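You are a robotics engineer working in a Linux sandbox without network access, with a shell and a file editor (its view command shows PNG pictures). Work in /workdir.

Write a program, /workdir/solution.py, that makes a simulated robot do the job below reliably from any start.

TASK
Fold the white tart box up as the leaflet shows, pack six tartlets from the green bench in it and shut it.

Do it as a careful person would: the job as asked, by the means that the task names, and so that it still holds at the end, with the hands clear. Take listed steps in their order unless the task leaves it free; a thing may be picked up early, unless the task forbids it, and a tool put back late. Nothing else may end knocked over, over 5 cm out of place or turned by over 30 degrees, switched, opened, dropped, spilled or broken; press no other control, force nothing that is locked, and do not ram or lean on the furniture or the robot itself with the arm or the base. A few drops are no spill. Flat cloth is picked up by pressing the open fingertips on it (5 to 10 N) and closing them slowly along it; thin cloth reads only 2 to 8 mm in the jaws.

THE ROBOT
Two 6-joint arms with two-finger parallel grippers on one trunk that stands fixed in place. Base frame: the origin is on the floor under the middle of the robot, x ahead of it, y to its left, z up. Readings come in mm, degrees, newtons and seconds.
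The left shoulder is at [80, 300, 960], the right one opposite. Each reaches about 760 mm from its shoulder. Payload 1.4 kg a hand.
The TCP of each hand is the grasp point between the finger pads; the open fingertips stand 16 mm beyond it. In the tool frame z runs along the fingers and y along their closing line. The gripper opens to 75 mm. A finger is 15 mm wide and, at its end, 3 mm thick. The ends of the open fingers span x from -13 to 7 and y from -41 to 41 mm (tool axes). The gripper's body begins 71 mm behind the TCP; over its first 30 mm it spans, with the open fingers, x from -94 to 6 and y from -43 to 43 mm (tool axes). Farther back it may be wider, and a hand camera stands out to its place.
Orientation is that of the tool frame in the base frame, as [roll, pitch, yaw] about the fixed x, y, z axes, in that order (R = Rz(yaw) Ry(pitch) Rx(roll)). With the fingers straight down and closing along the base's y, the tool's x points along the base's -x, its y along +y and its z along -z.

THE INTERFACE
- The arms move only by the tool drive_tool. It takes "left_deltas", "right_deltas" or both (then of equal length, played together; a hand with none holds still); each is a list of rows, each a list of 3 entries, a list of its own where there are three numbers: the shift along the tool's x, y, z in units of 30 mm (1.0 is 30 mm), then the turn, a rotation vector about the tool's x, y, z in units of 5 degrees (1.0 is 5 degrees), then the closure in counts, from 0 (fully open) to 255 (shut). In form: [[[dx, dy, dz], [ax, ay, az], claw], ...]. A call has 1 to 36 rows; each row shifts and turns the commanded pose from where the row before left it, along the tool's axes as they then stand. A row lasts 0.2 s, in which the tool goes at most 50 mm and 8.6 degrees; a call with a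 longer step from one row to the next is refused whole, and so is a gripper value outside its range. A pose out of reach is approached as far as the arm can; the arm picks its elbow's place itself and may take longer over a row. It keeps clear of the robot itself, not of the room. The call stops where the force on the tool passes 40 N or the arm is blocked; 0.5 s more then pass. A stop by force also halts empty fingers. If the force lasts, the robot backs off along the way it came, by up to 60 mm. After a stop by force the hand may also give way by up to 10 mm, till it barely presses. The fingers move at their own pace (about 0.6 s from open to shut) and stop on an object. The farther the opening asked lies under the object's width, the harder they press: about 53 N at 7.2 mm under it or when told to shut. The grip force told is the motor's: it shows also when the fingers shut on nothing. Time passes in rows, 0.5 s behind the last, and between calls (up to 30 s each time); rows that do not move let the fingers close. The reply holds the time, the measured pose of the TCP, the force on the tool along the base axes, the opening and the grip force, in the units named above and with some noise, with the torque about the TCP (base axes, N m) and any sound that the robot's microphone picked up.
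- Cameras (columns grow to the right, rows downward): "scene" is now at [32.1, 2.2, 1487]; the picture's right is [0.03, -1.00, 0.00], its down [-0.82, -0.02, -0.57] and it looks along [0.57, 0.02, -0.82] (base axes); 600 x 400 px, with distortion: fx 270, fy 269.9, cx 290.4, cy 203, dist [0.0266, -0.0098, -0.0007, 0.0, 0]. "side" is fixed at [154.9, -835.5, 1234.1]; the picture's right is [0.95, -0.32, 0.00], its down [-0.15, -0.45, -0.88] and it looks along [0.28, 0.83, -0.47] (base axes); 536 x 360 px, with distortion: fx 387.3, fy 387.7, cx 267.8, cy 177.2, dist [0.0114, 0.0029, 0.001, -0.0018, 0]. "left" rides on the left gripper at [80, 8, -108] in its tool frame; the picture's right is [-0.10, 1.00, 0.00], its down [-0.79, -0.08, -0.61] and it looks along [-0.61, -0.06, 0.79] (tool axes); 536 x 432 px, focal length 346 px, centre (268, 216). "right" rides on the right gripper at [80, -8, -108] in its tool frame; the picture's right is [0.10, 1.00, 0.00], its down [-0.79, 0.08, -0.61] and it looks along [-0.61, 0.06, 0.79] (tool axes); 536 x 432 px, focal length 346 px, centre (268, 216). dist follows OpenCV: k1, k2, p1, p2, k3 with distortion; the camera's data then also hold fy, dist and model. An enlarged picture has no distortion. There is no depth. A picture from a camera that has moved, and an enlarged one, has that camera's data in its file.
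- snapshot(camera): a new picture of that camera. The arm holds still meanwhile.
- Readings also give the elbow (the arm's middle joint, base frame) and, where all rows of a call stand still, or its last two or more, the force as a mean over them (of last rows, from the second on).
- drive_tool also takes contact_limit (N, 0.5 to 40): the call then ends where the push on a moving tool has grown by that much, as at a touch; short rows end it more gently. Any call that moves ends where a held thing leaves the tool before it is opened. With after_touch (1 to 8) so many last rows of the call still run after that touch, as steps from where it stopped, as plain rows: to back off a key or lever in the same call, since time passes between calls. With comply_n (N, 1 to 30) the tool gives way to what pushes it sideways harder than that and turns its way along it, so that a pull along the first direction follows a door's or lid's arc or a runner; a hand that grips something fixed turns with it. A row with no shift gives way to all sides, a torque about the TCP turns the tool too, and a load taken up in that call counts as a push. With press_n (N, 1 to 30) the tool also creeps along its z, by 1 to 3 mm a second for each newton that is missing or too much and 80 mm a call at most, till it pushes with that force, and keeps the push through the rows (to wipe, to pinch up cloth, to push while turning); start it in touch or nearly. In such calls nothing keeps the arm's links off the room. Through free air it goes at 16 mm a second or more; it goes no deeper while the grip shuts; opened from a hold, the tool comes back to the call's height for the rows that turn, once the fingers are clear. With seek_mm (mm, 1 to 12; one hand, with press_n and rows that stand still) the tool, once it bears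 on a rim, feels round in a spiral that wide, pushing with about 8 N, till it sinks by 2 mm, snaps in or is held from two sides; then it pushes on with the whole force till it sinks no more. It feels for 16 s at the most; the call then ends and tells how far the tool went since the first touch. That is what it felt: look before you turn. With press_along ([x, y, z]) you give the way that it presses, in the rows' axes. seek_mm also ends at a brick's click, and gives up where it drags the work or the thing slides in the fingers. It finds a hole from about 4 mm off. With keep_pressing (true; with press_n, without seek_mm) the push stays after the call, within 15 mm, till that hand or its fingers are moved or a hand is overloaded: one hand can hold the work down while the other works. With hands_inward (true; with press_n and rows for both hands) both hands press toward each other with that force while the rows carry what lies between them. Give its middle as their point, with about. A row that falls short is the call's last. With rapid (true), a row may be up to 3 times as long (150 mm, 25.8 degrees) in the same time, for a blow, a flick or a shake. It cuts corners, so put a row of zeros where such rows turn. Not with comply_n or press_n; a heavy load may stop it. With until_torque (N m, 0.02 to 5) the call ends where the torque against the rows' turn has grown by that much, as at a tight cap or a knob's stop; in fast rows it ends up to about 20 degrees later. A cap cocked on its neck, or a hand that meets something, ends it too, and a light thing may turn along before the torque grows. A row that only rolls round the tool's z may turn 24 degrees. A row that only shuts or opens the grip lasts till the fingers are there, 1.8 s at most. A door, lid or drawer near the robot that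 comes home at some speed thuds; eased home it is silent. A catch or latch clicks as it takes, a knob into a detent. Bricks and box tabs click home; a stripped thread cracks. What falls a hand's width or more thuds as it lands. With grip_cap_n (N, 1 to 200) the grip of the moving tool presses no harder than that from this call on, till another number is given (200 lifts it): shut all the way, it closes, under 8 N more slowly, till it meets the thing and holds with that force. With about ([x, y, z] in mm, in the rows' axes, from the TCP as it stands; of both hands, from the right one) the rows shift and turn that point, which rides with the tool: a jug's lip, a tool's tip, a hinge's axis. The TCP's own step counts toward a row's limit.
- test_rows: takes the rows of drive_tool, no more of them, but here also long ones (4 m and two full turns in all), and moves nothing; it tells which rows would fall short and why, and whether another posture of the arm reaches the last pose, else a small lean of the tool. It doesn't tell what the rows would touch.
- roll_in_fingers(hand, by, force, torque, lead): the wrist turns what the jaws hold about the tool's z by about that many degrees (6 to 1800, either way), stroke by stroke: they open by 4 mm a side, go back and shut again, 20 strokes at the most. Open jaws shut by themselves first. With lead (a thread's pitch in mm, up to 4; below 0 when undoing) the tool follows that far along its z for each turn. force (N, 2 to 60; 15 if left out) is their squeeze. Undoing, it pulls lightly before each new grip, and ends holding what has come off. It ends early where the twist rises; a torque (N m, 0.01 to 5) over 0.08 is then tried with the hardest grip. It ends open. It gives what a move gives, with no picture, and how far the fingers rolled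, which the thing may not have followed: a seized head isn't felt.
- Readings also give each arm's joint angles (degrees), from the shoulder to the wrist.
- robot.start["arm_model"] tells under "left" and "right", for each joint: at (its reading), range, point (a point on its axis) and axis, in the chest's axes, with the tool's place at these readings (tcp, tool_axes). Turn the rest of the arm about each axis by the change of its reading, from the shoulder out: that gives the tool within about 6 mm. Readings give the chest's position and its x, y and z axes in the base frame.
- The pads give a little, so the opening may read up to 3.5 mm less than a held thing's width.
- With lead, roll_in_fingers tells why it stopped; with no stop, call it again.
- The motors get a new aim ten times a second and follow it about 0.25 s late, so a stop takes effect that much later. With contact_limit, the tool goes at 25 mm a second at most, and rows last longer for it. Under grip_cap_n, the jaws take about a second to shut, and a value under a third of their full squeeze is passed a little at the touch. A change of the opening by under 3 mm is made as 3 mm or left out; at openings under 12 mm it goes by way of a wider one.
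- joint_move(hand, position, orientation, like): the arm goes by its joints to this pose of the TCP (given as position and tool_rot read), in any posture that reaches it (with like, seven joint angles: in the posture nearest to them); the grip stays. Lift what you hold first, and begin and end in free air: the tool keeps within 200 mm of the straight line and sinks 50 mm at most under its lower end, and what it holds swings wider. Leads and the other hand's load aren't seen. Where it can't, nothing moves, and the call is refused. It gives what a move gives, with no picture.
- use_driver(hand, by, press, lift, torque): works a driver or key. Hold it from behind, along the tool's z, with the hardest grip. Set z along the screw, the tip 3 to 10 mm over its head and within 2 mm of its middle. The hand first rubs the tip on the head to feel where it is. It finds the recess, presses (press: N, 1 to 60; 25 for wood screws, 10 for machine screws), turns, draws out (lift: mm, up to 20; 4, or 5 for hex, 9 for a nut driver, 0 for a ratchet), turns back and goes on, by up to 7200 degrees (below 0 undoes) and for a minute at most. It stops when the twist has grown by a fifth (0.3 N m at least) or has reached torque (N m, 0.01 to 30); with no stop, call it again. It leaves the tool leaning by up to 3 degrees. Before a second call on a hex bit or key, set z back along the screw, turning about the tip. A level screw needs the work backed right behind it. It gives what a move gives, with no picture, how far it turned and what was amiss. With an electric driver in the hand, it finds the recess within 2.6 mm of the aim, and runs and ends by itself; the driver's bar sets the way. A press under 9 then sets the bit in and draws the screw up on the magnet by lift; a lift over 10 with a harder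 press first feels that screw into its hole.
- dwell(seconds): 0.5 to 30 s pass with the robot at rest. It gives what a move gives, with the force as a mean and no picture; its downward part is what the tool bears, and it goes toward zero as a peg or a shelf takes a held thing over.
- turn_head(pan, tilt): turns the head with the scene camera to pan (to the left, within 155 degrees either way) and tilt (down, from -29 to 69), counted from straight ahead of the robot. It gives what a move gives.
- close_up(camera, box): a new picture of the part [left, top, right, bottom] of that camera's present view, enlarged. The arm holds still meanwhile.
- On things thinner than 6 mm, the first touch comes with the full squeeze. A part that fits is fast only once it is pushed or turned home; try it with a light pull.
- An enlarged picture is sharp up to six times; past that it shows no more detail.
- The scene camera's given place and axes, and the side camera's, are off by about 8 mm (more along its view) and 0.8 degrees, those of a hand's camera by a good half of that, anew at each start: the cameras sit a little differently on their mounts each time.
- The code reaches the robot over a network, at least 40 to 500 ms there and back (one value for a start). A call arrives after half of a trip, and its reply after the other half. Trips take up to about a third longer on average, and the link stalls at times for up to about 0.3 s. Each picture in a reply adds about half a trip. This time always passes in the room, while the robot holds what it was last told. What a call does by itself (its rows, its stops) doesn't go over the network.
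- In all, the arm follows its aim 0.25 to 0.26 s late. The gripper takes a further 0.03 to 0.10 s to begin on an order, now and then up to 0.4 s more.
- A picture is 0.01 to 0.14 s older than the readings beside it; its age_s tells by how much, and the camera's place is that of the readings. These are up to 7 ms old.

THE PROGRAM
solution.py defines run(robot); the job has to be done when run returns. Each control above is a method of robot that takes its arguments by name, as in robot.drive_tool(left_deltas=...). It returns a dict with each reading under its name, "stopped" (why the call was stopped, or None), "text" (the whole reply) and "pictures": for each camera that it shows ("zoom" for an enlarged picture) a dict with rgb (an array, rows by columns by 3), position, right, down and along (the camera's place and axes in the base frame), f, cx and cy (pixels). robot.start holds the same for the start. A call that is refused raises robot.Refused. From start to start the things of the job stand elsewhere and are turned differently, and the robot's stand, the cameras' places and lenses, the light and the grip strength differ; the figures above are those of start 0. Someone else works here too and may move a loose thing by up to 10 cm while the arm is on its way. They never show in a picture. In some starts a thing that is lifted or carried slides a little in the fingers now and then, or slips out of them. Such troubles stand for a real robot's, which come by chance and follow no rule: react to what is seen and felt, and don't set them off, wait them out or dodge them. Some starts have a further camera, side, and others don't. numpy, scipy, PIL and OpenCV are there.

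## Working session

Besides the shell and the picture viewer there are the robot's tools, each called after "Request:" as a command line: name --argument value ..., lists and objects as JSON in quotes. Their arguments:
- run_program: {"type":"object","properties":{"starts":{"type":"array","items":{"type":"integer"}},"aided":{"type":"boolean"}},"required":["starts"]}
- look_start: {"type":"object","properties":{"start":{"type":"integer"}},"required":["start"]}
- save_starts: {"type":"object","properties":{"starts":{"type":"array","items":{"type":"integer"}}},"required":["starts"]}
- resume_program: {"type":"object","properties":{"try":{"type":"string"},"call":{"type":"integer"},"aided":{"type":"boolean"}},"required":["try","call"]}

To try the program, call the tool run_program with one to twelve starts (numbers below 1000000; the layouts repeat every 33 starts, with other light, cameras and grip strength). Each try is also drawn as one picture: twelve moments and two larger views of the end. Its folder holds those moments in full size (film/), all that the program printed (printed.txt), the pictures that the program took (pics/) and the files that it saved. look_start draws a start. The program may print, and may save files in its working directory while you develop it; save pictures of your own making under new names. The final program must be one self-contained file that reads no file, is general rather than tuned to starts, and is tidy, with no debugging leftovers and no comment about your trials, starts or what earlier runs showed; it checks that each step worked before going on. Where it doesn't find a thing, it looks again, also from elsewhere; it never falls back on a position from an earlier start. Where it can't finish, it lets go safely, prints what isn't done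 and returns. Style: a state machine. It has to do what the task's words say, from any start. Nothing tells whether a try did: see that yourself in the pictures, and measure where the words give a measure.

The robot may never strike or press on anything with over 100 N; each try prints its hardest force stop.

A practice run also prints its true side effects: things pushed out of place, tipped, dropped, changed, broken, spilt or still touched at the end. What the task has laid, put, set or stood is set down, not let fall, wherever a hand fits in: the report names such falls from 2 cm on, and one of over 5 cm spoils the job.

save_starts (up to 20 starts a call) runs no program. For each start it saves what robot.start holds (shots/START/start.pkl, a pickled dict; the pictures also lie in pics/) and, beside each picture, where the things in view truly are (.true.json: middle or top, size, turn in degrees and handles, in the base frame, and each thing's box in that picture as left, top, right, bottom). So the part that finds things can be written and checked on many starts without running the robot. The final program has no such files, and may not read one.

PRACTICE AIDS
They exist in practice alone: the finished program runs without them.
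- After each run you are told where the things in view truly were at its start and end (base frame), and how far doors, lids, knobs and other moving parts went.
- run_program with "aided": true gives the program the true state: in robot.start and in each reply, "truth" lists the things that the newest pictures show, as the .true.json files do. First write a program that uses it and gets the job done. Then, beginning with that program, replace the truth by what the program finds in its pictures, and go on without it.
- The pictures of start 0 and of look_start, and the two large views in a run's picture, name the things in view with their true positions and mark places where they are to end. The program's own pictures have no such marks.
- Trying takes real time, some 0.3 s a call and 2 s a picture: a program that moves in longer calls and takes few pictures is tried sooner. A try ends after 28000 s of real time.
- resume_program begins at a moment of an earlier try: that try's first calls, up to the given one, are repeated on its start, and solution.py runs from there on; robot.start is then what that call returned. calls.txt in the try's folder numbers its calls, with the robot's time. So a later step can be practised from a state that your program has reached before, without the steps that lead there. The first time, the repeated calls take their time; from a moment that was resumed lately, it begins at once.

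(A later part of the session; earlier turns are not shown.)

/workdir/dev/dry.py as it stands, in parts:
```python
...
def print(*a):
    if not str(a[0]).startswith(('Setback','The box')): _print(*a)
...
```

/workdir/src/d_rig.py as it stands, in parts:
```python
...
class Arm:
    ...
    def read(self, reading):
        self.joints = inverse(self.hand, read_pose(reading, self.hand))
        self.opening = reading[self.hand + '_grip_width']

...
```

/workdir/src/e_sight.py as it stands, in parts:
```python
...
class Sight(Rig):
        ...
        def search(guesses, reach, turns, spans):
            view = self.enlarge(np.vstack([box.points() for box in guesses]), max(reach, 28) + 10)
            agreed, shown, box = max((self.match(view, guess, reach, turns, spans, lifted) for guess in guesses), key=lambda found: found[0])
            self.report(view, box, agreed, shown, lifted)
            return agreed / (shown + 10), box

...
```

```bash
cd /workdir; for s in 5 6; do echo == $s; grep -E "^transfer|picked|> set|> left|!!|SETBACK| red" runs/105_start$s/log.txt | sed 's/  */ /g' | awk '/^transfer/{p=1} p' | grep -v -E "click|would" | cut -c1-150 | tail -60; done
```

```text
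== 5
 > picked tart-tcp [ 0.9 2.3 -10.4] in box [ 48. -252. 10.] tilt 0.0 err [-0.4 -0.3 1.1] w 43.7 g 1.9
 red 90.1
 > set tart-tcp [ 4.7 1.2 -12.9] in box [-197. -490. 10.] tilt 0.0 err [0.6 0.5 1.8] w 43.7 g 2.5
 > left tart-tcp [ 0.1 1. -71.9] in box [-197. -490. 10.] tilt 0.0 err [ 5.3 0.7 -1.2] w 55.5 g 0.0
 !! stopped in row 3 (left hand): the held thing left the tool; the commanded pose is now the measured one
 !! stopped in row 3 (left hand): the held thing left the tool; the commanded pose is now the measured one
 !! stopped in row 3 (left hand): the held thing left the tool; the commanded pose is now the measured one
 !! stopped in row 2 (left hand): the held thing left the tool; the commanded pose is now the measured one
 !! stopped in row 13 (left hand): the held thing left the tool; the commanded pose is now the measured one
transfer right 24 [317.8 110.5] 57.9 [ 465.5 -112.4] 74.8
 !! stopped in row 2 (right hand): the held thing left the tool; the commanded pose is now the measured one
 > picked tart-tcp [ 1.3 -0.5 -14.7] in box [ 112. -233. 10.] tilt 0.0 err [1.6 1.2 2. ] w 43.7 g 8.8
 red 95.7
 > set tart-tcp [ 2.1 -0.1 -14.9] in box [-59. -24. 13.] tilt 0.0 err [-0.1 -0.8 1.7] w 44.8 g 0.5
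 > left tart-tcp [ -0.7 4.2 -75.4] in box [-59. -24. 13.] tilt 0.0 err [ 2.8 -5.2 0.2] w 54.8 g 0.1
transfer left 16 [462.1 84.5] -28.2 [352.1 -99.1] -103.8
 > picked tart-tcp [ 4. 2.2 -10.5] in box [ -36. -224. 10.] tilt 0.0 err [-0.5 -1. -0.1] w 44.0 g 1.9
 red 38.9
 > set tart-tcp [ 1.2 -0.5 -10.1] in box [ 56. -26. 13.] tilt 0.0 err [ 0.3 -0.3 -0.8] w 44.0 g 2.0
 > left tart-tcp [ -2.9 -5. -74. ] in box [ 57. -27. 13.] tilt 0.0 err [3.7 3. 1.1] w 55.1 g 0.1
transfer left 24 [406.1 147.6] -23.8 [ 345.3 -155.7] -107.9
 !! stopped in row 2 (left hand): the held thing left the tool; the commanded pose is now the measured one
 > picked tart-tcp [ 1.9 2.4 -13.4] in box [ 27. -281. 10.] tilt 0.0 err [ 2.2 -0.7 2.1] w 44.0 g 2.0
 red 48.0
 > set tart-tcp [ -3. -0.4 -13.1] in box [54. 29. 14.] tilt 1.0 err [0.2 1.2 0.8] w 44.0 g 1.4
 > left tart-tcp [ -4.8 -2.6 -66.8] in box [54. 29. 13.] tilt 0.0 err [ 2. 3.3 -8.5] w 55.1 g 0.1
transfer left 0 [500.7 154.5] -18.3 [286. 30.] -60.1
 !! stopped in row 2 (left hand): the held thing left the tool; the commanded pose is now the measured one
 > picked tart-tcp [ 5.3 1.5 -8.6] in box [ -72. -298. 14.] tilt 1.0 err [ 4.9 -0.1 2.9] w 43.3 g 2.0
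 red 59.8
 > set tart-tcp [ 0.9 2.8 -7.8] in box [ 137. -150. 14.] tilt 0.0 err [-3.1 -0.6 -1. ] w 43.3 g 2.1
 > left tart-tcp [-10.6 1.5 -75. ] in box [ 136. -151. 10.] tilt 0.0 err [8.9 1.6 0.2] w 55.1 g 0.0
transfer right 16 [284.3 32.4] 56.0 [ 458.6 -169. ] 78.2
 > picked tart-tcp [ 3.2 0.6 -12.5] in box [ 136. -151. 10.] tilt 0.0 err [ 0.4 -0.1 1.1] w 41.8 g 36.8
 red 29.1
 > set tart-tcp [ 67.1 -1.8 -14.7] in box [-59. -24. 13.] tilt 0.0 err [ 0.9 -0.9 2.5] w 45.1 g 0.1
 > left tart-tcp [ 65.4 2.3 -75.5] in box [-59. -24. 13.] tilt 0.0 err [ 2.6 -5.3 1.3] w 55.1 g 0.2
transfer right 16 [285.4 31.8] 55.8 [ 458.6 -169. ] 78.2
 > picked tart-tcp [ -0.2 0.4 -10.3] in box [ 135. -150. 10.] tilt 0.0 err [1.8 0.2 0.6] w 44.4 g 0.8
 red 88.8
 > set tart-tcp [ -0.7 0.5 -10.4] in box [-58. 33. 17.] tilt 0.0 err [ 0.3 -1. 2.7] w 44.4 g 0.8
 > left tart-tcp [ -1. 2. -71.6] in box [-58. 33. 13.] tilt 0.0 err [ 0.5 -2.5 -2.1] w 54.4 g 0.0
transfer left 24 [445.1 225.8] -10.9 [ 408.5 -105.9] 0.7
 !! stopped in row 2 (left hand): the held thing left the tool; the commanded pose is now the measured one
 > picked tart-tcp [ 4.7 1.3 -12.6] in box [ -3. -362. 10.] tilt 0.0 err [ 0.2 -0.8 1.1] w 44.4 g 2.1
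 red 59.8
 > set tart-tcp [ 1.2 1.3 -11.6] in box [ -2. -27. 13.] tilt 0.0 err [-0.2 -0. -0.7] w 44.4 g 0.6
 > left tart-tcp [ -0.2 2.9 -66.6] in box [ -2. -27. 13.] tilt 0.0 err [ 1.2 -1.6 -7.7] w 55.5 g 0.1
transfer left 0 [483. 296.9] -0.4 [286. 30.] -60.1
 !! stopped in row 2 (left hand): the held thing left the tool; the commanded pose is now the measured one
 > picked tart-tcp [ 5.6 0.1 -12.7] in box [ -32. -440. 10.] tilt 0.0 err [-1.9 -0.4 2.2] w 44.8 g 1.8
 red 73.4
 > set tart-tcp [ 1.4 3. -10. ] in box [ 134. -147. 14.] tilt 1.0 err [1. 0.1 1.9] w 44.8 g 1.2
 > left tart-tcp [ 1. 2.6 -69.5] in box [ 134. -147. 10.] tilt 0.0 err [ 1.3 0.6 -4.6] w 54.8 g 0.0
transfer right 0 [286.5 28.7] 55.4 [ 402. -162.4] -8.1
 !! stopped in row 2 (right hand): the held thing left the tool; the commanded pose is now the measured one
 > picked tart-tcp [ 1.5 -0.2 -10.9] in box [ 134. -147. 10.] tilt 0.0 err [0.2 0.4 0.8] w 44.0 g 1.1
 red 82.4
 > set tart-tcp [-1.7 1. -9.6] in box [ 2. 32. 15.] tilt 0.0 err [-0.5 -0. 1. ] w 44.0 g 1.4
 > left tart-tcp [ -6.3 -0.3 -68.4] in box [ 2. 32. 13.] tilt 0.0 err [ 4.1 1.3 -4.2] w 55.1 g 0.1
== 6
transfer right 16 [363.8 138.6] 55.3 [ 461.4 -182.1] -3.6
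 !! stopped in row 2 (right hand): the held thing left the tool; the commanded pose is now the measured one
 > picked tart-tcp [ -2.8 -1.2 -14.9] in box [ 62. -282. 11.] tilt 0.0 err [2.3 0.7 3.6] w 43.1 g 2.9
 red 73.9
 > set tart-tcp [ 0.3 0.3 -12.6] in box [-56. 31. 15.] tilt 0.0 err [-1.3 0.1 0. ] w 43.1 g 2.6
 > left tart-tcp [ -3.9 -0.3 -73.8] in box [-56. 31. 13.] tilt 0.0 err [ 2.9 0.7 -2.8] w 55.2 g 0.0
transfer left 24 [464.4 144.8] -21.0 [ 351.8 -116.5] 5.0
 > picked tart-tcp [ -0.6 0.2 -13.1] in box [ -36. -298. 10.] tilt 0.0 err [ 2.7 -0.9 2.4] w 44.5 g 0.7
 red 65.1
 > set tart-tcp [ 0.3 -0.5 -13. ] in box [ 59. -26. 13.] tilt 1.0 err [ 0.4 0.9 -0.6] w 44.2 g 0.9
 > left tart-tcp [ -3.2 6.1 -77.4] in box [ 59. -26. 13.] tilt 0.0 err [ 3.9 -5.7 1.8] w 55.2 g 0.0
transfer left 24 [349.6 282.7] -3.4 [ 347.5 -173.2] -98.7
 !! stopped in row 2 (left hand): the held thing left the tool; the commanded pose is now the measured one
 > picked tart-tcp [ 1.6 -0.5 -11.5] in box [ 91. -426. 10.] tilt 0.0 err [ 0.6 -0.7 1.1] w 43.4 g 2.2
 red 46.4
 > set tart-tcp [ -1. 1.6 -12.1] in box [55. 24. 13.] tilt 0.0 err [-2.9 -0.7 -0.3] w 43.4 g 2.8
 > left tart-tcp [ -2.6 -1.5 -63.9] in box [55. 24. 13.] tilt 0.0 err [ -1.3 2.4 -10.4] w 55.2 g 0.0
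transfer left 0 [454.7 269.7] -4.4 [326. 12.] -17.3
 > picked tart-tcp [ 0.7 -0.7 -11.3] in box [ -16. -423. 10.] tilt 0.0 err [-0.7 -0.7 1.5] w 44.5 g 8.2
 red 0.0
SETBACK there is no tartlet between the jaws ['pack_next:1996', 'transfer:1931', 'sight_load:1898'] box[ 418. -144.] y176 t0 
transfer right 24 [362.8 84.7] 51.8 [ 465.7 -125.2] 73.3
 !! stopped in row 2 (right hand): the held thing left the tool; the commanded pose is now the measured one
 > picked tart-tcp [ -1.5 -0.9 -12. ] in box [ 60. -226. 10.] tilt 0.0 err [ 1.5 -0.1 0.9] w 44.5 g 1.0
 red 96.0
 > set tart-tcp [ -1.8 -1.9 -11.6] in box [-59. -23. 13.] tilt 1.0 err [ 0. -0.1 -0.5] w 44.5 g 1.2
 > left tart-tcp [ -3.6 3.8 -72.4] in box [-58. -23. 13.] tilt 0.0 err [ 1.5 -4.8 -1.8] w 55.4 g 0.0
transfer left 24 [604.7 162.6] -14.2 [ 408.6 -120.9] -100.4
 !! stopped in row 1 (left hand): the held thing left the tool; the commanded pose is now the measured one
 > picked tart-tcp [ 1.3 -0.4 -10.5] in box [-175. -327. 10.] tilt 0.0 err [-2.1 -1.1 -1.1] w 43.7 g 1.9
 red 44.0
 > set tart-tcp [ 1.6 1. -8.9] in box [ 1. -31. 13.] tilt 0.0 err [-0.2 -2.6 -1.1] w 43.7 g 1.9
 > left tart-tcp [ -1.2 -3.7 -69.1] in box [ 1. -31. 13.] tilt 0.0 err [ 2.6 2.1 -2.9] w 54.6 g 0.0
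transfer left 8 [551.4 261.4] -4.5 [326. 12.] -37.3
 !! stopped in row 2 (left hand): the held thing left the tool; the commanded pose is now the measured one
 > picked tart-tcp [ -0.9 -0.8 -10.5] in box [-113. -423. 10.] tilt 0.0 err [-1.2 -0.2 -0.4] w 43.1 g 3.0
 red 85.9
 > set tart-tcp [ 1.5 0.3 -8.6] in box [ 94. -153. 12.] tilt 0.0 err [-1. 0.4 0.2] w 43.1 g 2.9
 > left tart-tcp [ -3.2 0.8 -72.4] in box [ 95. -153. 10.] tilt 0.0 err [ 2.9 -0.8 0. ] w 55.2 g 0.1
transfer right 0 [323.4 13.6] 50.0 [ 404.2 -177.7] -0.4
 !! stopped in row 2 (right hand): the held thing left the tool; the commanded pose is now the measured one
 > picked tart-tcp [ 0.5 0.1 -9.3] in box [ 94. -153. 10.] tilt 0.0 err [ 0.7 0.5 -0.7] w 43.1 g 2.4
 red 80.3
 > set tart-tcp [ 0.7 0.6 -9.1] in box [-4. 31. 15.] tilt 0.0 err [ 1.7 -0.2 2.1] w 42.8 g 2.5
 > left tart-tcp [ -2.9 -0.7 -70.2] in box [-4. 31. 13.] tilt 0.0 err [ 5.4 1.1 -0.8] w 54.9 g 0.0
```

```bash
cd /workdir; ls runs/105_start5; head -3 runs/105_start5/calls.txt | cut -c1-300; ls runs/104_start8 runs/102_start8; head -30 runs/102_start8/log.txt | cut -c1-200
```

```text
calls.txt
film
film.png
log.txt
looks.pkl
marks.pkl
pics
printed.txt
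settle.txt
solution.py
1 0.7 s test_rows
2 3.5 s drive_tool
3 4.3 s joint_move
runs/102_start8:
calls.txt
film
film.png
log.txt
looks.pkl
pics
printed.txt
settle.txt
solution.py

runs/104_start8:
calls.txt
film
film.png
log.txt
looks.pkl
pics
printed.txt
settle.txt
solution.py
blank [412. -84.] -174.0 [-2.3 -0.1  1.1 -0.4  0.4 -0.7] 44.6
 look104 0.45 [427. -90.] 185 e [ 0.  0. -0.] 
  !! stopped in row 2 (left hand): the held thing left the tool; the commanded pose is now the measured one
  !! stopped in row 2 (left hand): the held thing left the tool; the commanded pose is now the measured one
  !! stopped in row 2 (left hand): the held thing left the tool; the commanded pose is now the measured one
  !! stopped in row 2 (left hand): the held thing left the tool; the commanded pose is now the measured one
  !! stopped in row 2 (left hand): the held thing left the tool; the commanded pose is now the measured one
  !! stopped in row 2 (left hand): the held thing left the tool; the commanded pose is now the measured one
  !! stopped in row 2 (left hand): the held thing left the tool; the commanded pose is now the measured one
  !! stopped in row 2 (left hand): the held thing left the tool; the commanded pose is now the measured one
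  !! stopped in row 2 (left hand): the held thing left the tool; the commanded pose is now the measured one
  !! stopped in row 2 (left hand): the held thing left the tool; the commanded pose is now the measured one
  !! stopped in row 2 (left hand): the held thing left the tool; the commanded pose is now the measured one
  !! stopped in row 2 (left hand): the held thing left the tool; the commanded pose is now the measured one
  !! stopped in row 2 (left hand): the held thing left the tool; the commanded pose is now the measured one
  !! stopped in row 2 (left hand): the held thing left the tool; the commanded pose is now the measured one
  !! stopped in row 2 (left hand): the held thing left the tool; the commanded pose is now the measured one
  !! stopped in row 2 (left hand): the held thing left the tool; the commanded pose is now the measured one
  !! stopped in row 2 (left hand): the held thing left the tool; the commanded pose is now the measured one
  !! stopped in row 2 (left hand): the held thing left the tool; the commanded pose is now the measured one
  !! stopped in row 2 (left hand): the held thing left the tool; the commanded pose is now the measured one
  !! stopped in row 2 (left hand): the held thing left the tool; the commanded pose is now the measured one
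  !! stopped in row 2 (left hand): the held thing left the tool; the commanded pose is now the measured one
  !! stopped in row 2 (left hand): the held thing left the tool; the commanded pose is now the measured one
   > left tart-tcp [  2.5  -1.2 -11.8] in box [ -54. -332.   27.] tilt 0.0 err [ 2.3 -0.   1.1] w 44.7 g 0.1
 red 91.0
E left 0 [449.5 241.2] 44.4/0.3 44.5/0.3 44.5/0.9 43.4/1.6 44.4/0.9 44.5/0.7 43.4/1.1 44.5/1.1 44.7/0.8 43.2/1.4 44.4/0.6 44.5/0.5 44.5/0.7 43.4/1.2 44.5/1.1 44.5/0.7 43.4/1.2 44.5/0.6 44.5/0.5 43.4/1
  !! stopped in row 2 (left hand): the held thing left the tool; the commanded pose is now the measured one
   > left tart-tcp [ -1.1  -0.9 -13.4] in box [  -2. -252.   24.] tilt 0.0 err [ 2.1  0.8 -0.2] w 44.7 g 0.9
 red 93.0
```

```bash
cd /workdir; for r in runs/105_*; do grep -E "picked" $r/log.txt | sed 's/.* w /w /' | awk -v r=$r '{printf "%s/%s ", $2,$4} END{print r}'; done
```

```text
43.8/1.5 44.4/1.7 44.0/2.0 44.2/1.9 44.9/0.8 43.8/1.9 44.2/2.7 44.7/2.1 runs/105_start10
44.1/1.1 44.5/1.3 44.8/2.6 44.1/1.5 42.9/1.8 43.3/1.3 44.5/1.5 42.9/2.4 runs/105_start12
43.5/1.6 44.3/1.5 43.7/2.1 43.2/2.2 44.0/1.6 43.7/1.7 44.8/1.4 43.2/2.7 runs/105_start13
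44.7/1.5 44.9/0.7 44.2/3.0 43.4/2.9 43.6/0.4 43.4/2.6 43.0/2.9 38.1/16.6 43.9/2.0 43.2/1.9 43.9/1.9 runs/105_start3
runs/105_start33
44.1/1.4 43.5/2.0 43.8/2.0 43.8/1.3 44.1/1.7 44.1/1.8 43.8/2.0 43.5/1.7 44.9/1.0 45.2/3.0 runs/105_start35
43.6/3.0 44.6/2.2 44.0/2.4 44.4/2.2 44.0/2.4 44.0/2.5 43.6/2.5 runs/105_start4
44.1/1.0 43.9/2.1 43.3/2.5 44.6/2.0 43.7/2.4 44.8/1.4 43.1/2.6 43.1/3.3 runs/105_start40
44.2/1.6 44.6/1.9 44.0/1.4 44.2/1.6 44.5/1.9 43.9/1.9 44.0/1.7 43.3/1.8 44.6/1.4 44.5/1.6 43.1/2.6 runs/105_start44
42.9/1.9 44.4/3.3 42.9/10.1 43.7/1.9 43.7/8.8 44.0/1.9 44.0/2.0 43.3/2.0 41.8/36.8 44.4/0.8 44.4/2.1 44.8/1.8 44.0/1.1 runs/105_start5
43.1/2.9 44.5/0.7 43.4/2.2 44.5/8.2 44.5/1.0 43.7/1.9 43.1/3.0 43.1/2.4 runs/105_start6
44.8/0.7 43.6/1.2 43.6/1.7 43.6/1.4 44.8/0.6 43.8/1.1 44.4/0.5 44.8/0.4 43.2/2.0 44.0/1.2 runs/105_start9
```

```bash
cd /workdir; python3 - <<'E'
import re
for s in (5,6,3,9):
    L=[l.split() for l in open(f'runs/105_start{s}/calls.txt')]
    t=[float(l[1]) for l in L];k=[l[3] for l in L]
    log=open(f'runs/105_start{s}/log.txt').read().split('\ntransfer')[1:]
    info=[]
    for blk in log:
        m=re.search(r'picked.* w (\S+) g (\S+)',blk)
        info.append((blk.split()[0][0],m.groups() if m else None,blk[:m.start()].count('held thing') if m else 0))
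    snaps=[i for i in range(110,len(k)) if k[i]=='snapshot']
    print('start',s)
    for n,(a,b) in enumerate(zip(snaps[::2],snaps[1::2])):
        print(info[n] if n<len(info) else '',L[a][0],' '.join(f"{t[i]-t[i-1]:.1f}" for i in range(a+1,b)))
E
```

```text
start 5
('l', ('42.9', '1.9'), 1) 115 2.3 1.2 1.2 1.2 1.1 0.8 1.2 1.6 0.8 1.0 4.6 1.2
('l', ('44.4', '3.3'), 0) 147 2.1 1.1 1.2 1.2 1.3 0.9 1.1 1.7 5.8 1.2 1.3
('l', ('42.9', '10.1'), 0) 177 2.1 1.2 1.2 1.1 1.2 0.8 1.2 1.7 3.5 1.2 1.2
('l', ('43.7', '1.9'), 1) 207 2.3 1.2 1.2 0.8 1.2 0.9 0.8 0.7 6.3 1.1
('r', ('43.7', '8.8'), 1) 696 2.4 1.2 1.2 1.2 1.1 0.8 1.2 1.4 1.3 1.3 5.6 1.2 1.2
('l', ('44.0', '1.9'), 0) 728 2.5 1.2 1.2 1.2 1.2 0.7 1.2 1.0 4.6 1.2 1.2
('l', ('44.0', '2.0'), 1) 758 2.4 1.2 1.2 1.2 1.2 0.8 1.2 0.9 1.7 0.7 6.2 1.2 1.2
('l', ('43.3', '2.0'), 1) 791 2.1 1.2 1.2 1.2 1.2 0.8 1.1 1.1 0.7 1.0 4.6 1.2 1.2
('r', ('41.8', '36.8'), 0) 823 2.7 1.2 1.2 1.2 1.2 0.8 1.3 1.7 5.8 1.2 1.2
('r', ('44.4', '0.8'), 0) 853 2.6 1.2 1.2 1.1 1.2 0.8 1.2 1.9 6.0 1.2
('l', ('44.4', '2.1'), 1) 882 2.5 1.1 1.2 1.2 1.2 0.8 1.1 1.4 0.8 0.8 6.6 1.2 1.2
('l', ('44.8', '1.8'), 1) 915 2.4 1.2 1.2 1.2 1.1 0.8 1.2 1.0 0.8 0.8 6.0 1.2 1.2
('r', ('44.0', '1.1'), 1) 947 2.5 1.3 1.1 1.2 1.2 0.8 1.2 0.9 1.3 0.8 5.4 1.2 1.2
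start 6
('r', ('43.1', '2.9'), 1) 582 2.3 1.2 1.2 1.2 1.2 0.8 1.1 1.5 0.8 1.1 6.9 1.1 1.2
('l', ('44.5', '0.7'), 0) 613 2.5 1.2 1.2 1.2 1.2 1.2 0.8 1.2 1.7 5.8 1.2 1.2
('l', ('43.4', '2.2'), 1) 644 2.5 1.2 1.2 1.2 1.2 0.7 1.2 0.9 0.8 0.8 7.8 1.4 1.2 1.2
('l', ('44.5', '8.2'), 0) 678 2.2 1.1 1.2 1.2 1.2 0.8 1.4 1.8 5.3 1.1 1.2
('r', ('44.5', '1.0'), 1) 701 2.6 1.2 1.2 1.2 1.2 1.2 0.8 1.1 1.7 0.7 0.8 4.9 1.1 1.2
('l', ('43.7', '1.9'), 1) 735 2.6 1.2 1.2 1.2 1.2 0.8 1.2 1.0 0.7 1.0 6.6 1.2 1.2
('l', ('43.1', '3.0'), 1) 768 2.4 1.2 1.2 1.2 1.1 0.8 1.2 1.4 0.8 0.8 6.0 1.2 1.2
('r', ('43.1', '2.4'), 1) 800 2.4 1.2 1.2 0.8 1.2 1.3 0.8 0.8 4.9 1.1 1.2
start 3
('l', ('44.7', '1.5'), 1) 115 2.3 1.2 1.2 1.3 1.2 1.3 0.8 1.3 1.6 0.9 0.8 4.7 1.2 1.3
('l', ('44.9', '0.7'), 1) 150 2.3 1.2 1.2 1.3 1.2 1.4 0.9 1.4 0.9 1.4 0.8 5.5 1.2 1.3
('r', ('44.2', '3.0'), 0) 184 2.5 1.2 1.3 0.9 1.2 1.8 4.8 1.3 1.2
('r', ('43.4', '2.9'), 1) 619 2.6 1.2 1.3 1.2 1.2 0.9 1.2 1.5 0.9 1.0 6.3 1.2 1.3
('l', ('43.6', '0.4'), 0) 651 2.7 1.2 1.2 1.3 1.2 0.8 1.5 1.7 5.3 1.3 1.2
('l', ('43.4', '2.6'), 1) 681 2.5 1.2 1.3 1.3 1.2 1.3 0.8 1.2 1.0 0.8 0.9 7.1 1.2 1.3
('l', ('43.0', '2.9'), 1) 715 2.3 1.3 1.2 1.2 1.3 0.8 1.3 1.5 0.8 0.8 5.3 1.2 1.3
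('r', ('38.1', '16.6'), 0) 746 2.7 1.3 1.2 1.2 1.3 1.3 0.8 1.3 1.7 6.9 1.3 1.2
('l', ('43.9', '2.0'), 1) 777 2.3 1.3 1.2 1.3 1.2 0.9 1.3 1.6 0.8 0.8 5.7 1.2 1.3
('l', ('43.2', '1.9'), 1) 811 2.4 1.3 1.2 1.2 1.3 0.8 1.3 1.5 0.8 0.8 5.1 1.3 1.5
('r', ('43.9', '1.9'), 1) 843 2.7 1.3 1.2 1.2 1.3 1.2 0.8 1.3 1.3 0.8 0.8 7.7 1.4 1.3
start 9
('l', ('44.8', '0.7'), 2) 114 2.3 1.3 1.3 1.2 1.3 0.9 1.2 1.6 0.7 0.9 0.9 0.9 4.1 1.3 1.2
('l', ('43.6', '1.2'), 0) 149 2.5 1.3 1.3 1.3 1.3 1.3 0.9 1.2 1.9 5.7 1.2 1.3
('r', ('43.6', '1.7'), 1) 179 2.4 1.3 1.3 1.3 1.5 0.9 1.3 1.6 0.9 0.9 6.3 1.3 1.3
('r', ('43.6', '1.4'), 1) 701 2.5 1.3 1.3 1.2 0.9 1.3 1.1 1.0 1.0 7.9 2.5 1.3 1.2
('r', ('44.8', '0.6'), 1) 734 2.8 1.3 1.3 1.3 1.2 1.1 1.2 1.4 1.4 0.8 6.8 1.2 1.3
('r', ('43.8', '1.1'), 0) 767 2.6 1.4 1.2 1.3 1.3 0.9 5.9 1.8 4.7 1.2 1.3
('l', ('44.4', '0.5'), 1) 797 2.6 1.3 1.3 1.3 1.2 0.9 1.3 1.0 0.9 0.9 7.3 1.3 1.3
('l', ('44.8', '0.4'), 1) 830 2.8 1.3 1.2 1.3 1.3 0.9 1.4 1.2 0.9 0.9 7.4 1.3 1.3
('r', ('43.2', '2.0'), 1) 862 2.6 1.3 1.3 1.3 1.3 1.4 0.9 1.3 1.0 0.9 0.9 5.5 1.3 1.2
('r', ('44.0', '1.2'), 1) 894 2.6 1.3 1.3 1.2 1.3 1.3 0.9 1.2 1.0 1.4 0.8 5.2 1.2 1.3
```

```bash
cd /workdir; for r in 103_start8 104_start8; do awk '/^class X/{p=1} p' runs/$r/solution.py; done; grep -v "!!" runs/104_start8/log.txt | cut -c1-420 | head -14; grep -A3 "w 38.1" runs/105_start3/log.txt | cut -c1-160;  grep -A3 "g 10.1" runs/105_start5/log.txt | cut -c1-160
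```

```text
class X(Lab,Job):
    def raw(s,hand,widths,dx=0,**kw):
        rows=[row(np.eye(4),shift(z=dx),w) for w in widths]
        r=s.robot._r.drive_tool(**{hand+'_deltas':rows},**kw); d=r['time']-s.tt; s.tt=r['time']
        return (r[hand+'_grip_width'],r[hand+'_gripper_force'],d,bool(r['stopped']))
    def main(s):
        s.tt=0; out={}
        for i in range(110):
            for m in 'still4','move4','move3','move10':
                hi=dict(still4=49,move4=49,move3=48.1,move10=55)[m]
                a=s.raw('left',[62,62,hi,hi,hi] if m!='move10' else [hi]*2,dx=0)
                b=s.raw('left',[45],dx=0 if m=='still4' else (.5 if i%2 else -.5))
                r=s.robot._r.test_rows(left_deltas=[row(np.eye(4),np.eye(4),45)]) if i==0 else None
                if r: log(list(r))
                out.setdefault(m,[]).append((a,b))
        pickle.dump(out,open('free.pkl','wb'))
class X(Lab,Job):
    def raw(s,arm,widths,dz=0,**kw):
        rows=[row(np.eye(4),shift(z=dz),w) for w in widths]; t=s.reading['time']
        s.take(s.robot._r.drive_tool(**{arm.hand+'_deltas':rows},**kw)); st=s.reading['stopped']; arm.width=widths[-1]
        arm.command=arm.command@shift(z=dz*len(rows)); g=s.reading[arm.hand+'_gripper_force']
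        if st:
            for each in s.left,s.right: each.command,each.adrift=read_pose(s.reading,each.hand),True
        if g>4.5: log('TEXT',[l for l in s.reading['text'].split('\n') if not re.match('(left|right|chest|head|time)',l)])
        return (f"[{re.search(r'[0-9]+',st)[0]}]" if st else '')+f"{arm.opening:.1f}/{g:.1f}"
    def main(s):
        for _ in range(3):
            try: s.survey(); break
            except Setback: pass
        s.observe()
        dice=np.random.default_rng(1); aims=[44.6,43.5]*3
        for spot in list(s.tartlets):
            things=s.around(s.others(spot)); plans=[]
            for arm in s.left,s.right:
                for tilt in (0,8,16,24,31,38,43):
                    room,way=s.plan_hold(arm,spot,tilt,68,things)
                    if room>2: plans.append((min(room,6)-tilt/30,len(plans),arm,tilt,way))
            if not plans: continue
            _,_,arm,tilt,way=max(plans); aim=aims.pop()
            try:
                s.reach(arm,shift(z=42)@round_tartlet(spot,BENCH,tilt,way),68); s.settle(arm)
                foot=s.sight_tartlet(arm,spot); T=round_tartlet(foot[:2],foot[2],tilt,way); s.lower(arm,T)
                out=[]
                for i in range(26):
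                    s.move(arm,[(arm.aim,55)]*2+[T@shift(y=dice.uniform(-2,2)),(T,49),(T,49)],rest=0,yielding=True)
                    out.append(s.raw(arm,[aim],dz=-.3)+'>'+s.raw(arm,[aim]*3,dz=.1))
                log('V',aim,arm.hand,tilt,spot,' '.join(out))
                s.let_go(arm,60,62*UP); s.park(arm)
            except Setback as e:
                log('setback',e); s.recover(); s.park(arm)
blank [412. -84.] -174.0 [-2.2 -0.1  1.3 -0.4  0.4 -0.6] 44.7
 look104 0.45 [426. -90.] 185 e  
V 43.5 left 0 [491.4 153.9] [1]43.4/1.9>43.4/2.0 43.5/1.4>43.7/1.3 [1]44.0/0.5>43.4/1.2 [1]43.4/0.5>43.4/0.3 [1]43.5/1.0>43.5/0.7 [1]42.2/1.3>42.2/1.3 [1]43.2/1.0>43.2/1.1 [1]43.4/0.8>43.4/0.5 [1]43.5/0.5>43.5/0.5 [1]42.0/1.6>42.0/1.6 42.0/1.2>42.2/1.1 [1]43.2/1.0>43.2/0.5 [1]43.4/0.6>43.4/0.1 [1]43.4/0.8>43.4/0.4 [1]43.5/0.5>43.5/0.5 [1]41.8/1.1>41.8/1.2 [1]42.0/0.7>42.0/1.5 43.2/0.4>43.2/0.4 [1]43.4/0.9>43.4/0.5 43
V 44.6 left 0 [366.1 236. ] [1]43.9/1.5>43.9/2.2 [1]42.8/2.1>[1]44.2/1.2 [1]44.5/1.5>44.5/1.1 42.2/3.0>44.9/0.5 42.8/1.2>42.8/0.9 43.0/1.3>43.2/1.9 43.4/2.2>43.2/1.7 [1]44.4/0.8>44.4/0.9 [1]44.4/1.6>44.4/0.5 [1]44.5/0.6>44.5/0.8 44.7/0.5>44.7/0.3 43.4/0.8>43.4/1.6 [1]44.5/0.7>44.5/1.2 [1]44.5/0.7>44.5/0.4 44.4/0.1>44.5/0.5 [1]44.5/0.3>44.5/0.8 44.4/0.1>44.4/0.4 44.5/1.0>44.5/0.1 [1]44.5/0.9>44.5/0.7 [1]44.5/0.1>44.5/
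TEXT []
V 43.5 left 0 [406.  157.4] [1]43.4/1.7>43.4/1.5 43.7/1.9>43.7/1.9 42.2/2.4>42.2/2.6 [1]43.5/1.1>43.5/1.2 43.5/0.8>43.5/0.5 43.5/0.7>43.5/1.4 36.0/11.8>43.4/0.9 43.4/0.8>43.4/0.8 43.5/0.5>43.5/0.9 43.5/0.2>43.5/0.3 43.7/0.4>43.7/0.5 43.0/0.1>43.2/0.7 43.2/0.6>43.2/0.9 43.4/0.6>43.4/0.4 43.5/0.6>43.5/0.5 43.5/0.7>43.5/1.3 43.7/0.6>43.7/0.9 43.9/0.7>43.9/0.7 43.2/0.0>43.2/0.8 43.4/0.3>43.4/0.7 43.5/1.0>43.5/0.4 43.5/1.
V 44.6 left 0 [449.4 241. ] [1]43.4/2.1>43.4/2.1 44.5/1.3>[1]44.5/0.7 42.2/2.5>44.9/0.9 [1]43.2/1.6>43.0/0.5 [1]43.2/1.0>43.0/1.4 [1]43.4/1.5>43.4/1.4 [1]44.4/0.7>44.4/0.9 [1]44.5/0.5>44.5/0.4 [1]44.5/0.3>44.5/0.1 [1]43.2/1.2>43.2/0.7 [1]44.4/1.4>44.4/0.6 [1]44.4/0.5>44.5/0.6 [1]44.5/0.4>44.5/0.7 44.7/0.7>[1]44.7/0.3 [1]42.8/1.2>42.8/0.9 [1]43.2/1.1>43.2/1.4 [1]44.4/0.9>44.4/1.1 [1]44.4/0.2>44.5/1.2 [1]44.5/1.1>44.5/
V 43.5 left 24 [602.8 126.6] 43.5/2.2>43.5/1.7 43.5/1.0>43.4/0.1 43.5/1.1>[1]43.5/0.9 [1]41.8/1.2>41.8/1.3 41.8/1.0>41.8/1.0 42.0/1.0>42.0/1.2 [1]43.2/0.8>43.2/0.9 [1]43.4/0.7>43.4/0.9 [1]43.4/0.7>43.4/0.7 [1]43.5/1.1>43.5/0.4 [1]41.8/1.6>41.8/1.1 [1]42.0/1.0>42.0/0.3 41.8/1.2>42.0/1.4 [1]42.2/0.7>42.2/0.7 [1]43.4/0.1>43.4/0.9 [1]43.4/1.0>43.4/1.1 [1]43.5/0.9>43.5/0.4 [1]41.8/1.2>41.8/1.4 [1]41.8/1.2>41.8/0.8 [1]42.0
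V 44.6 left 24 [617.2 241.8] [1]43.2/1.8>43.2/2.2 [1]44.0/2.0>44.0/1.6 [1]43.0/1.6>43.0/2.0 [1]43.5/1.6>43.7/2.3 [1]42.8/2.4>43.4/2.5 [1]44.5/0.9>44.5/1.0 42.0/2.3>44.5/1.6 42.8/2.2>43.0/2.3 [1]43.4/1.1>43.4/2.0 [1]44.5/1.0>44.5/1.4 42.2/2.5>[1]44.5/1.6 42.2/2.3>44.5/1.0 [1]44.5/0.7>44.5/0.3 [1]43.5/1.4>43.5/1.3 44.7/0.8>[1]44.7/1.3 [1]43.5/0.8>43.5/0.3 [1]43.4/0.7>43.4/1.1 [1]44.5/0.5>44.5/0.4 44.7/0.5>[1]44.7/0.9 [
   > picked tart-tcp [ -3.6  -0.2 -11.9] in box [  84. -161.   10.] tilt 0.0 err [2.  0.9 0.2] w 38.1 g 16.6
 red 51.5
 conf760 0.35 [ 402. -150.] 175 e [ 2. -1. -1.] 
 load [ 5.8 -1.4 19.7] [-2.8 -0.6  0. ]
   > picked tart-tcp [ 2.5  1.9 -9.8] in box [ -73. -232.   10.] tilt 0.0 err [-0.2 -0.1  0.4] w 42.9 g 10.1
 red 93.9
 conf190 0.47 [ 401. -220.] 192 e [ 0. -0. -0.] 
 load [-1.3  0.7 19.4] [ 2.5  0.6 -0. ]
```

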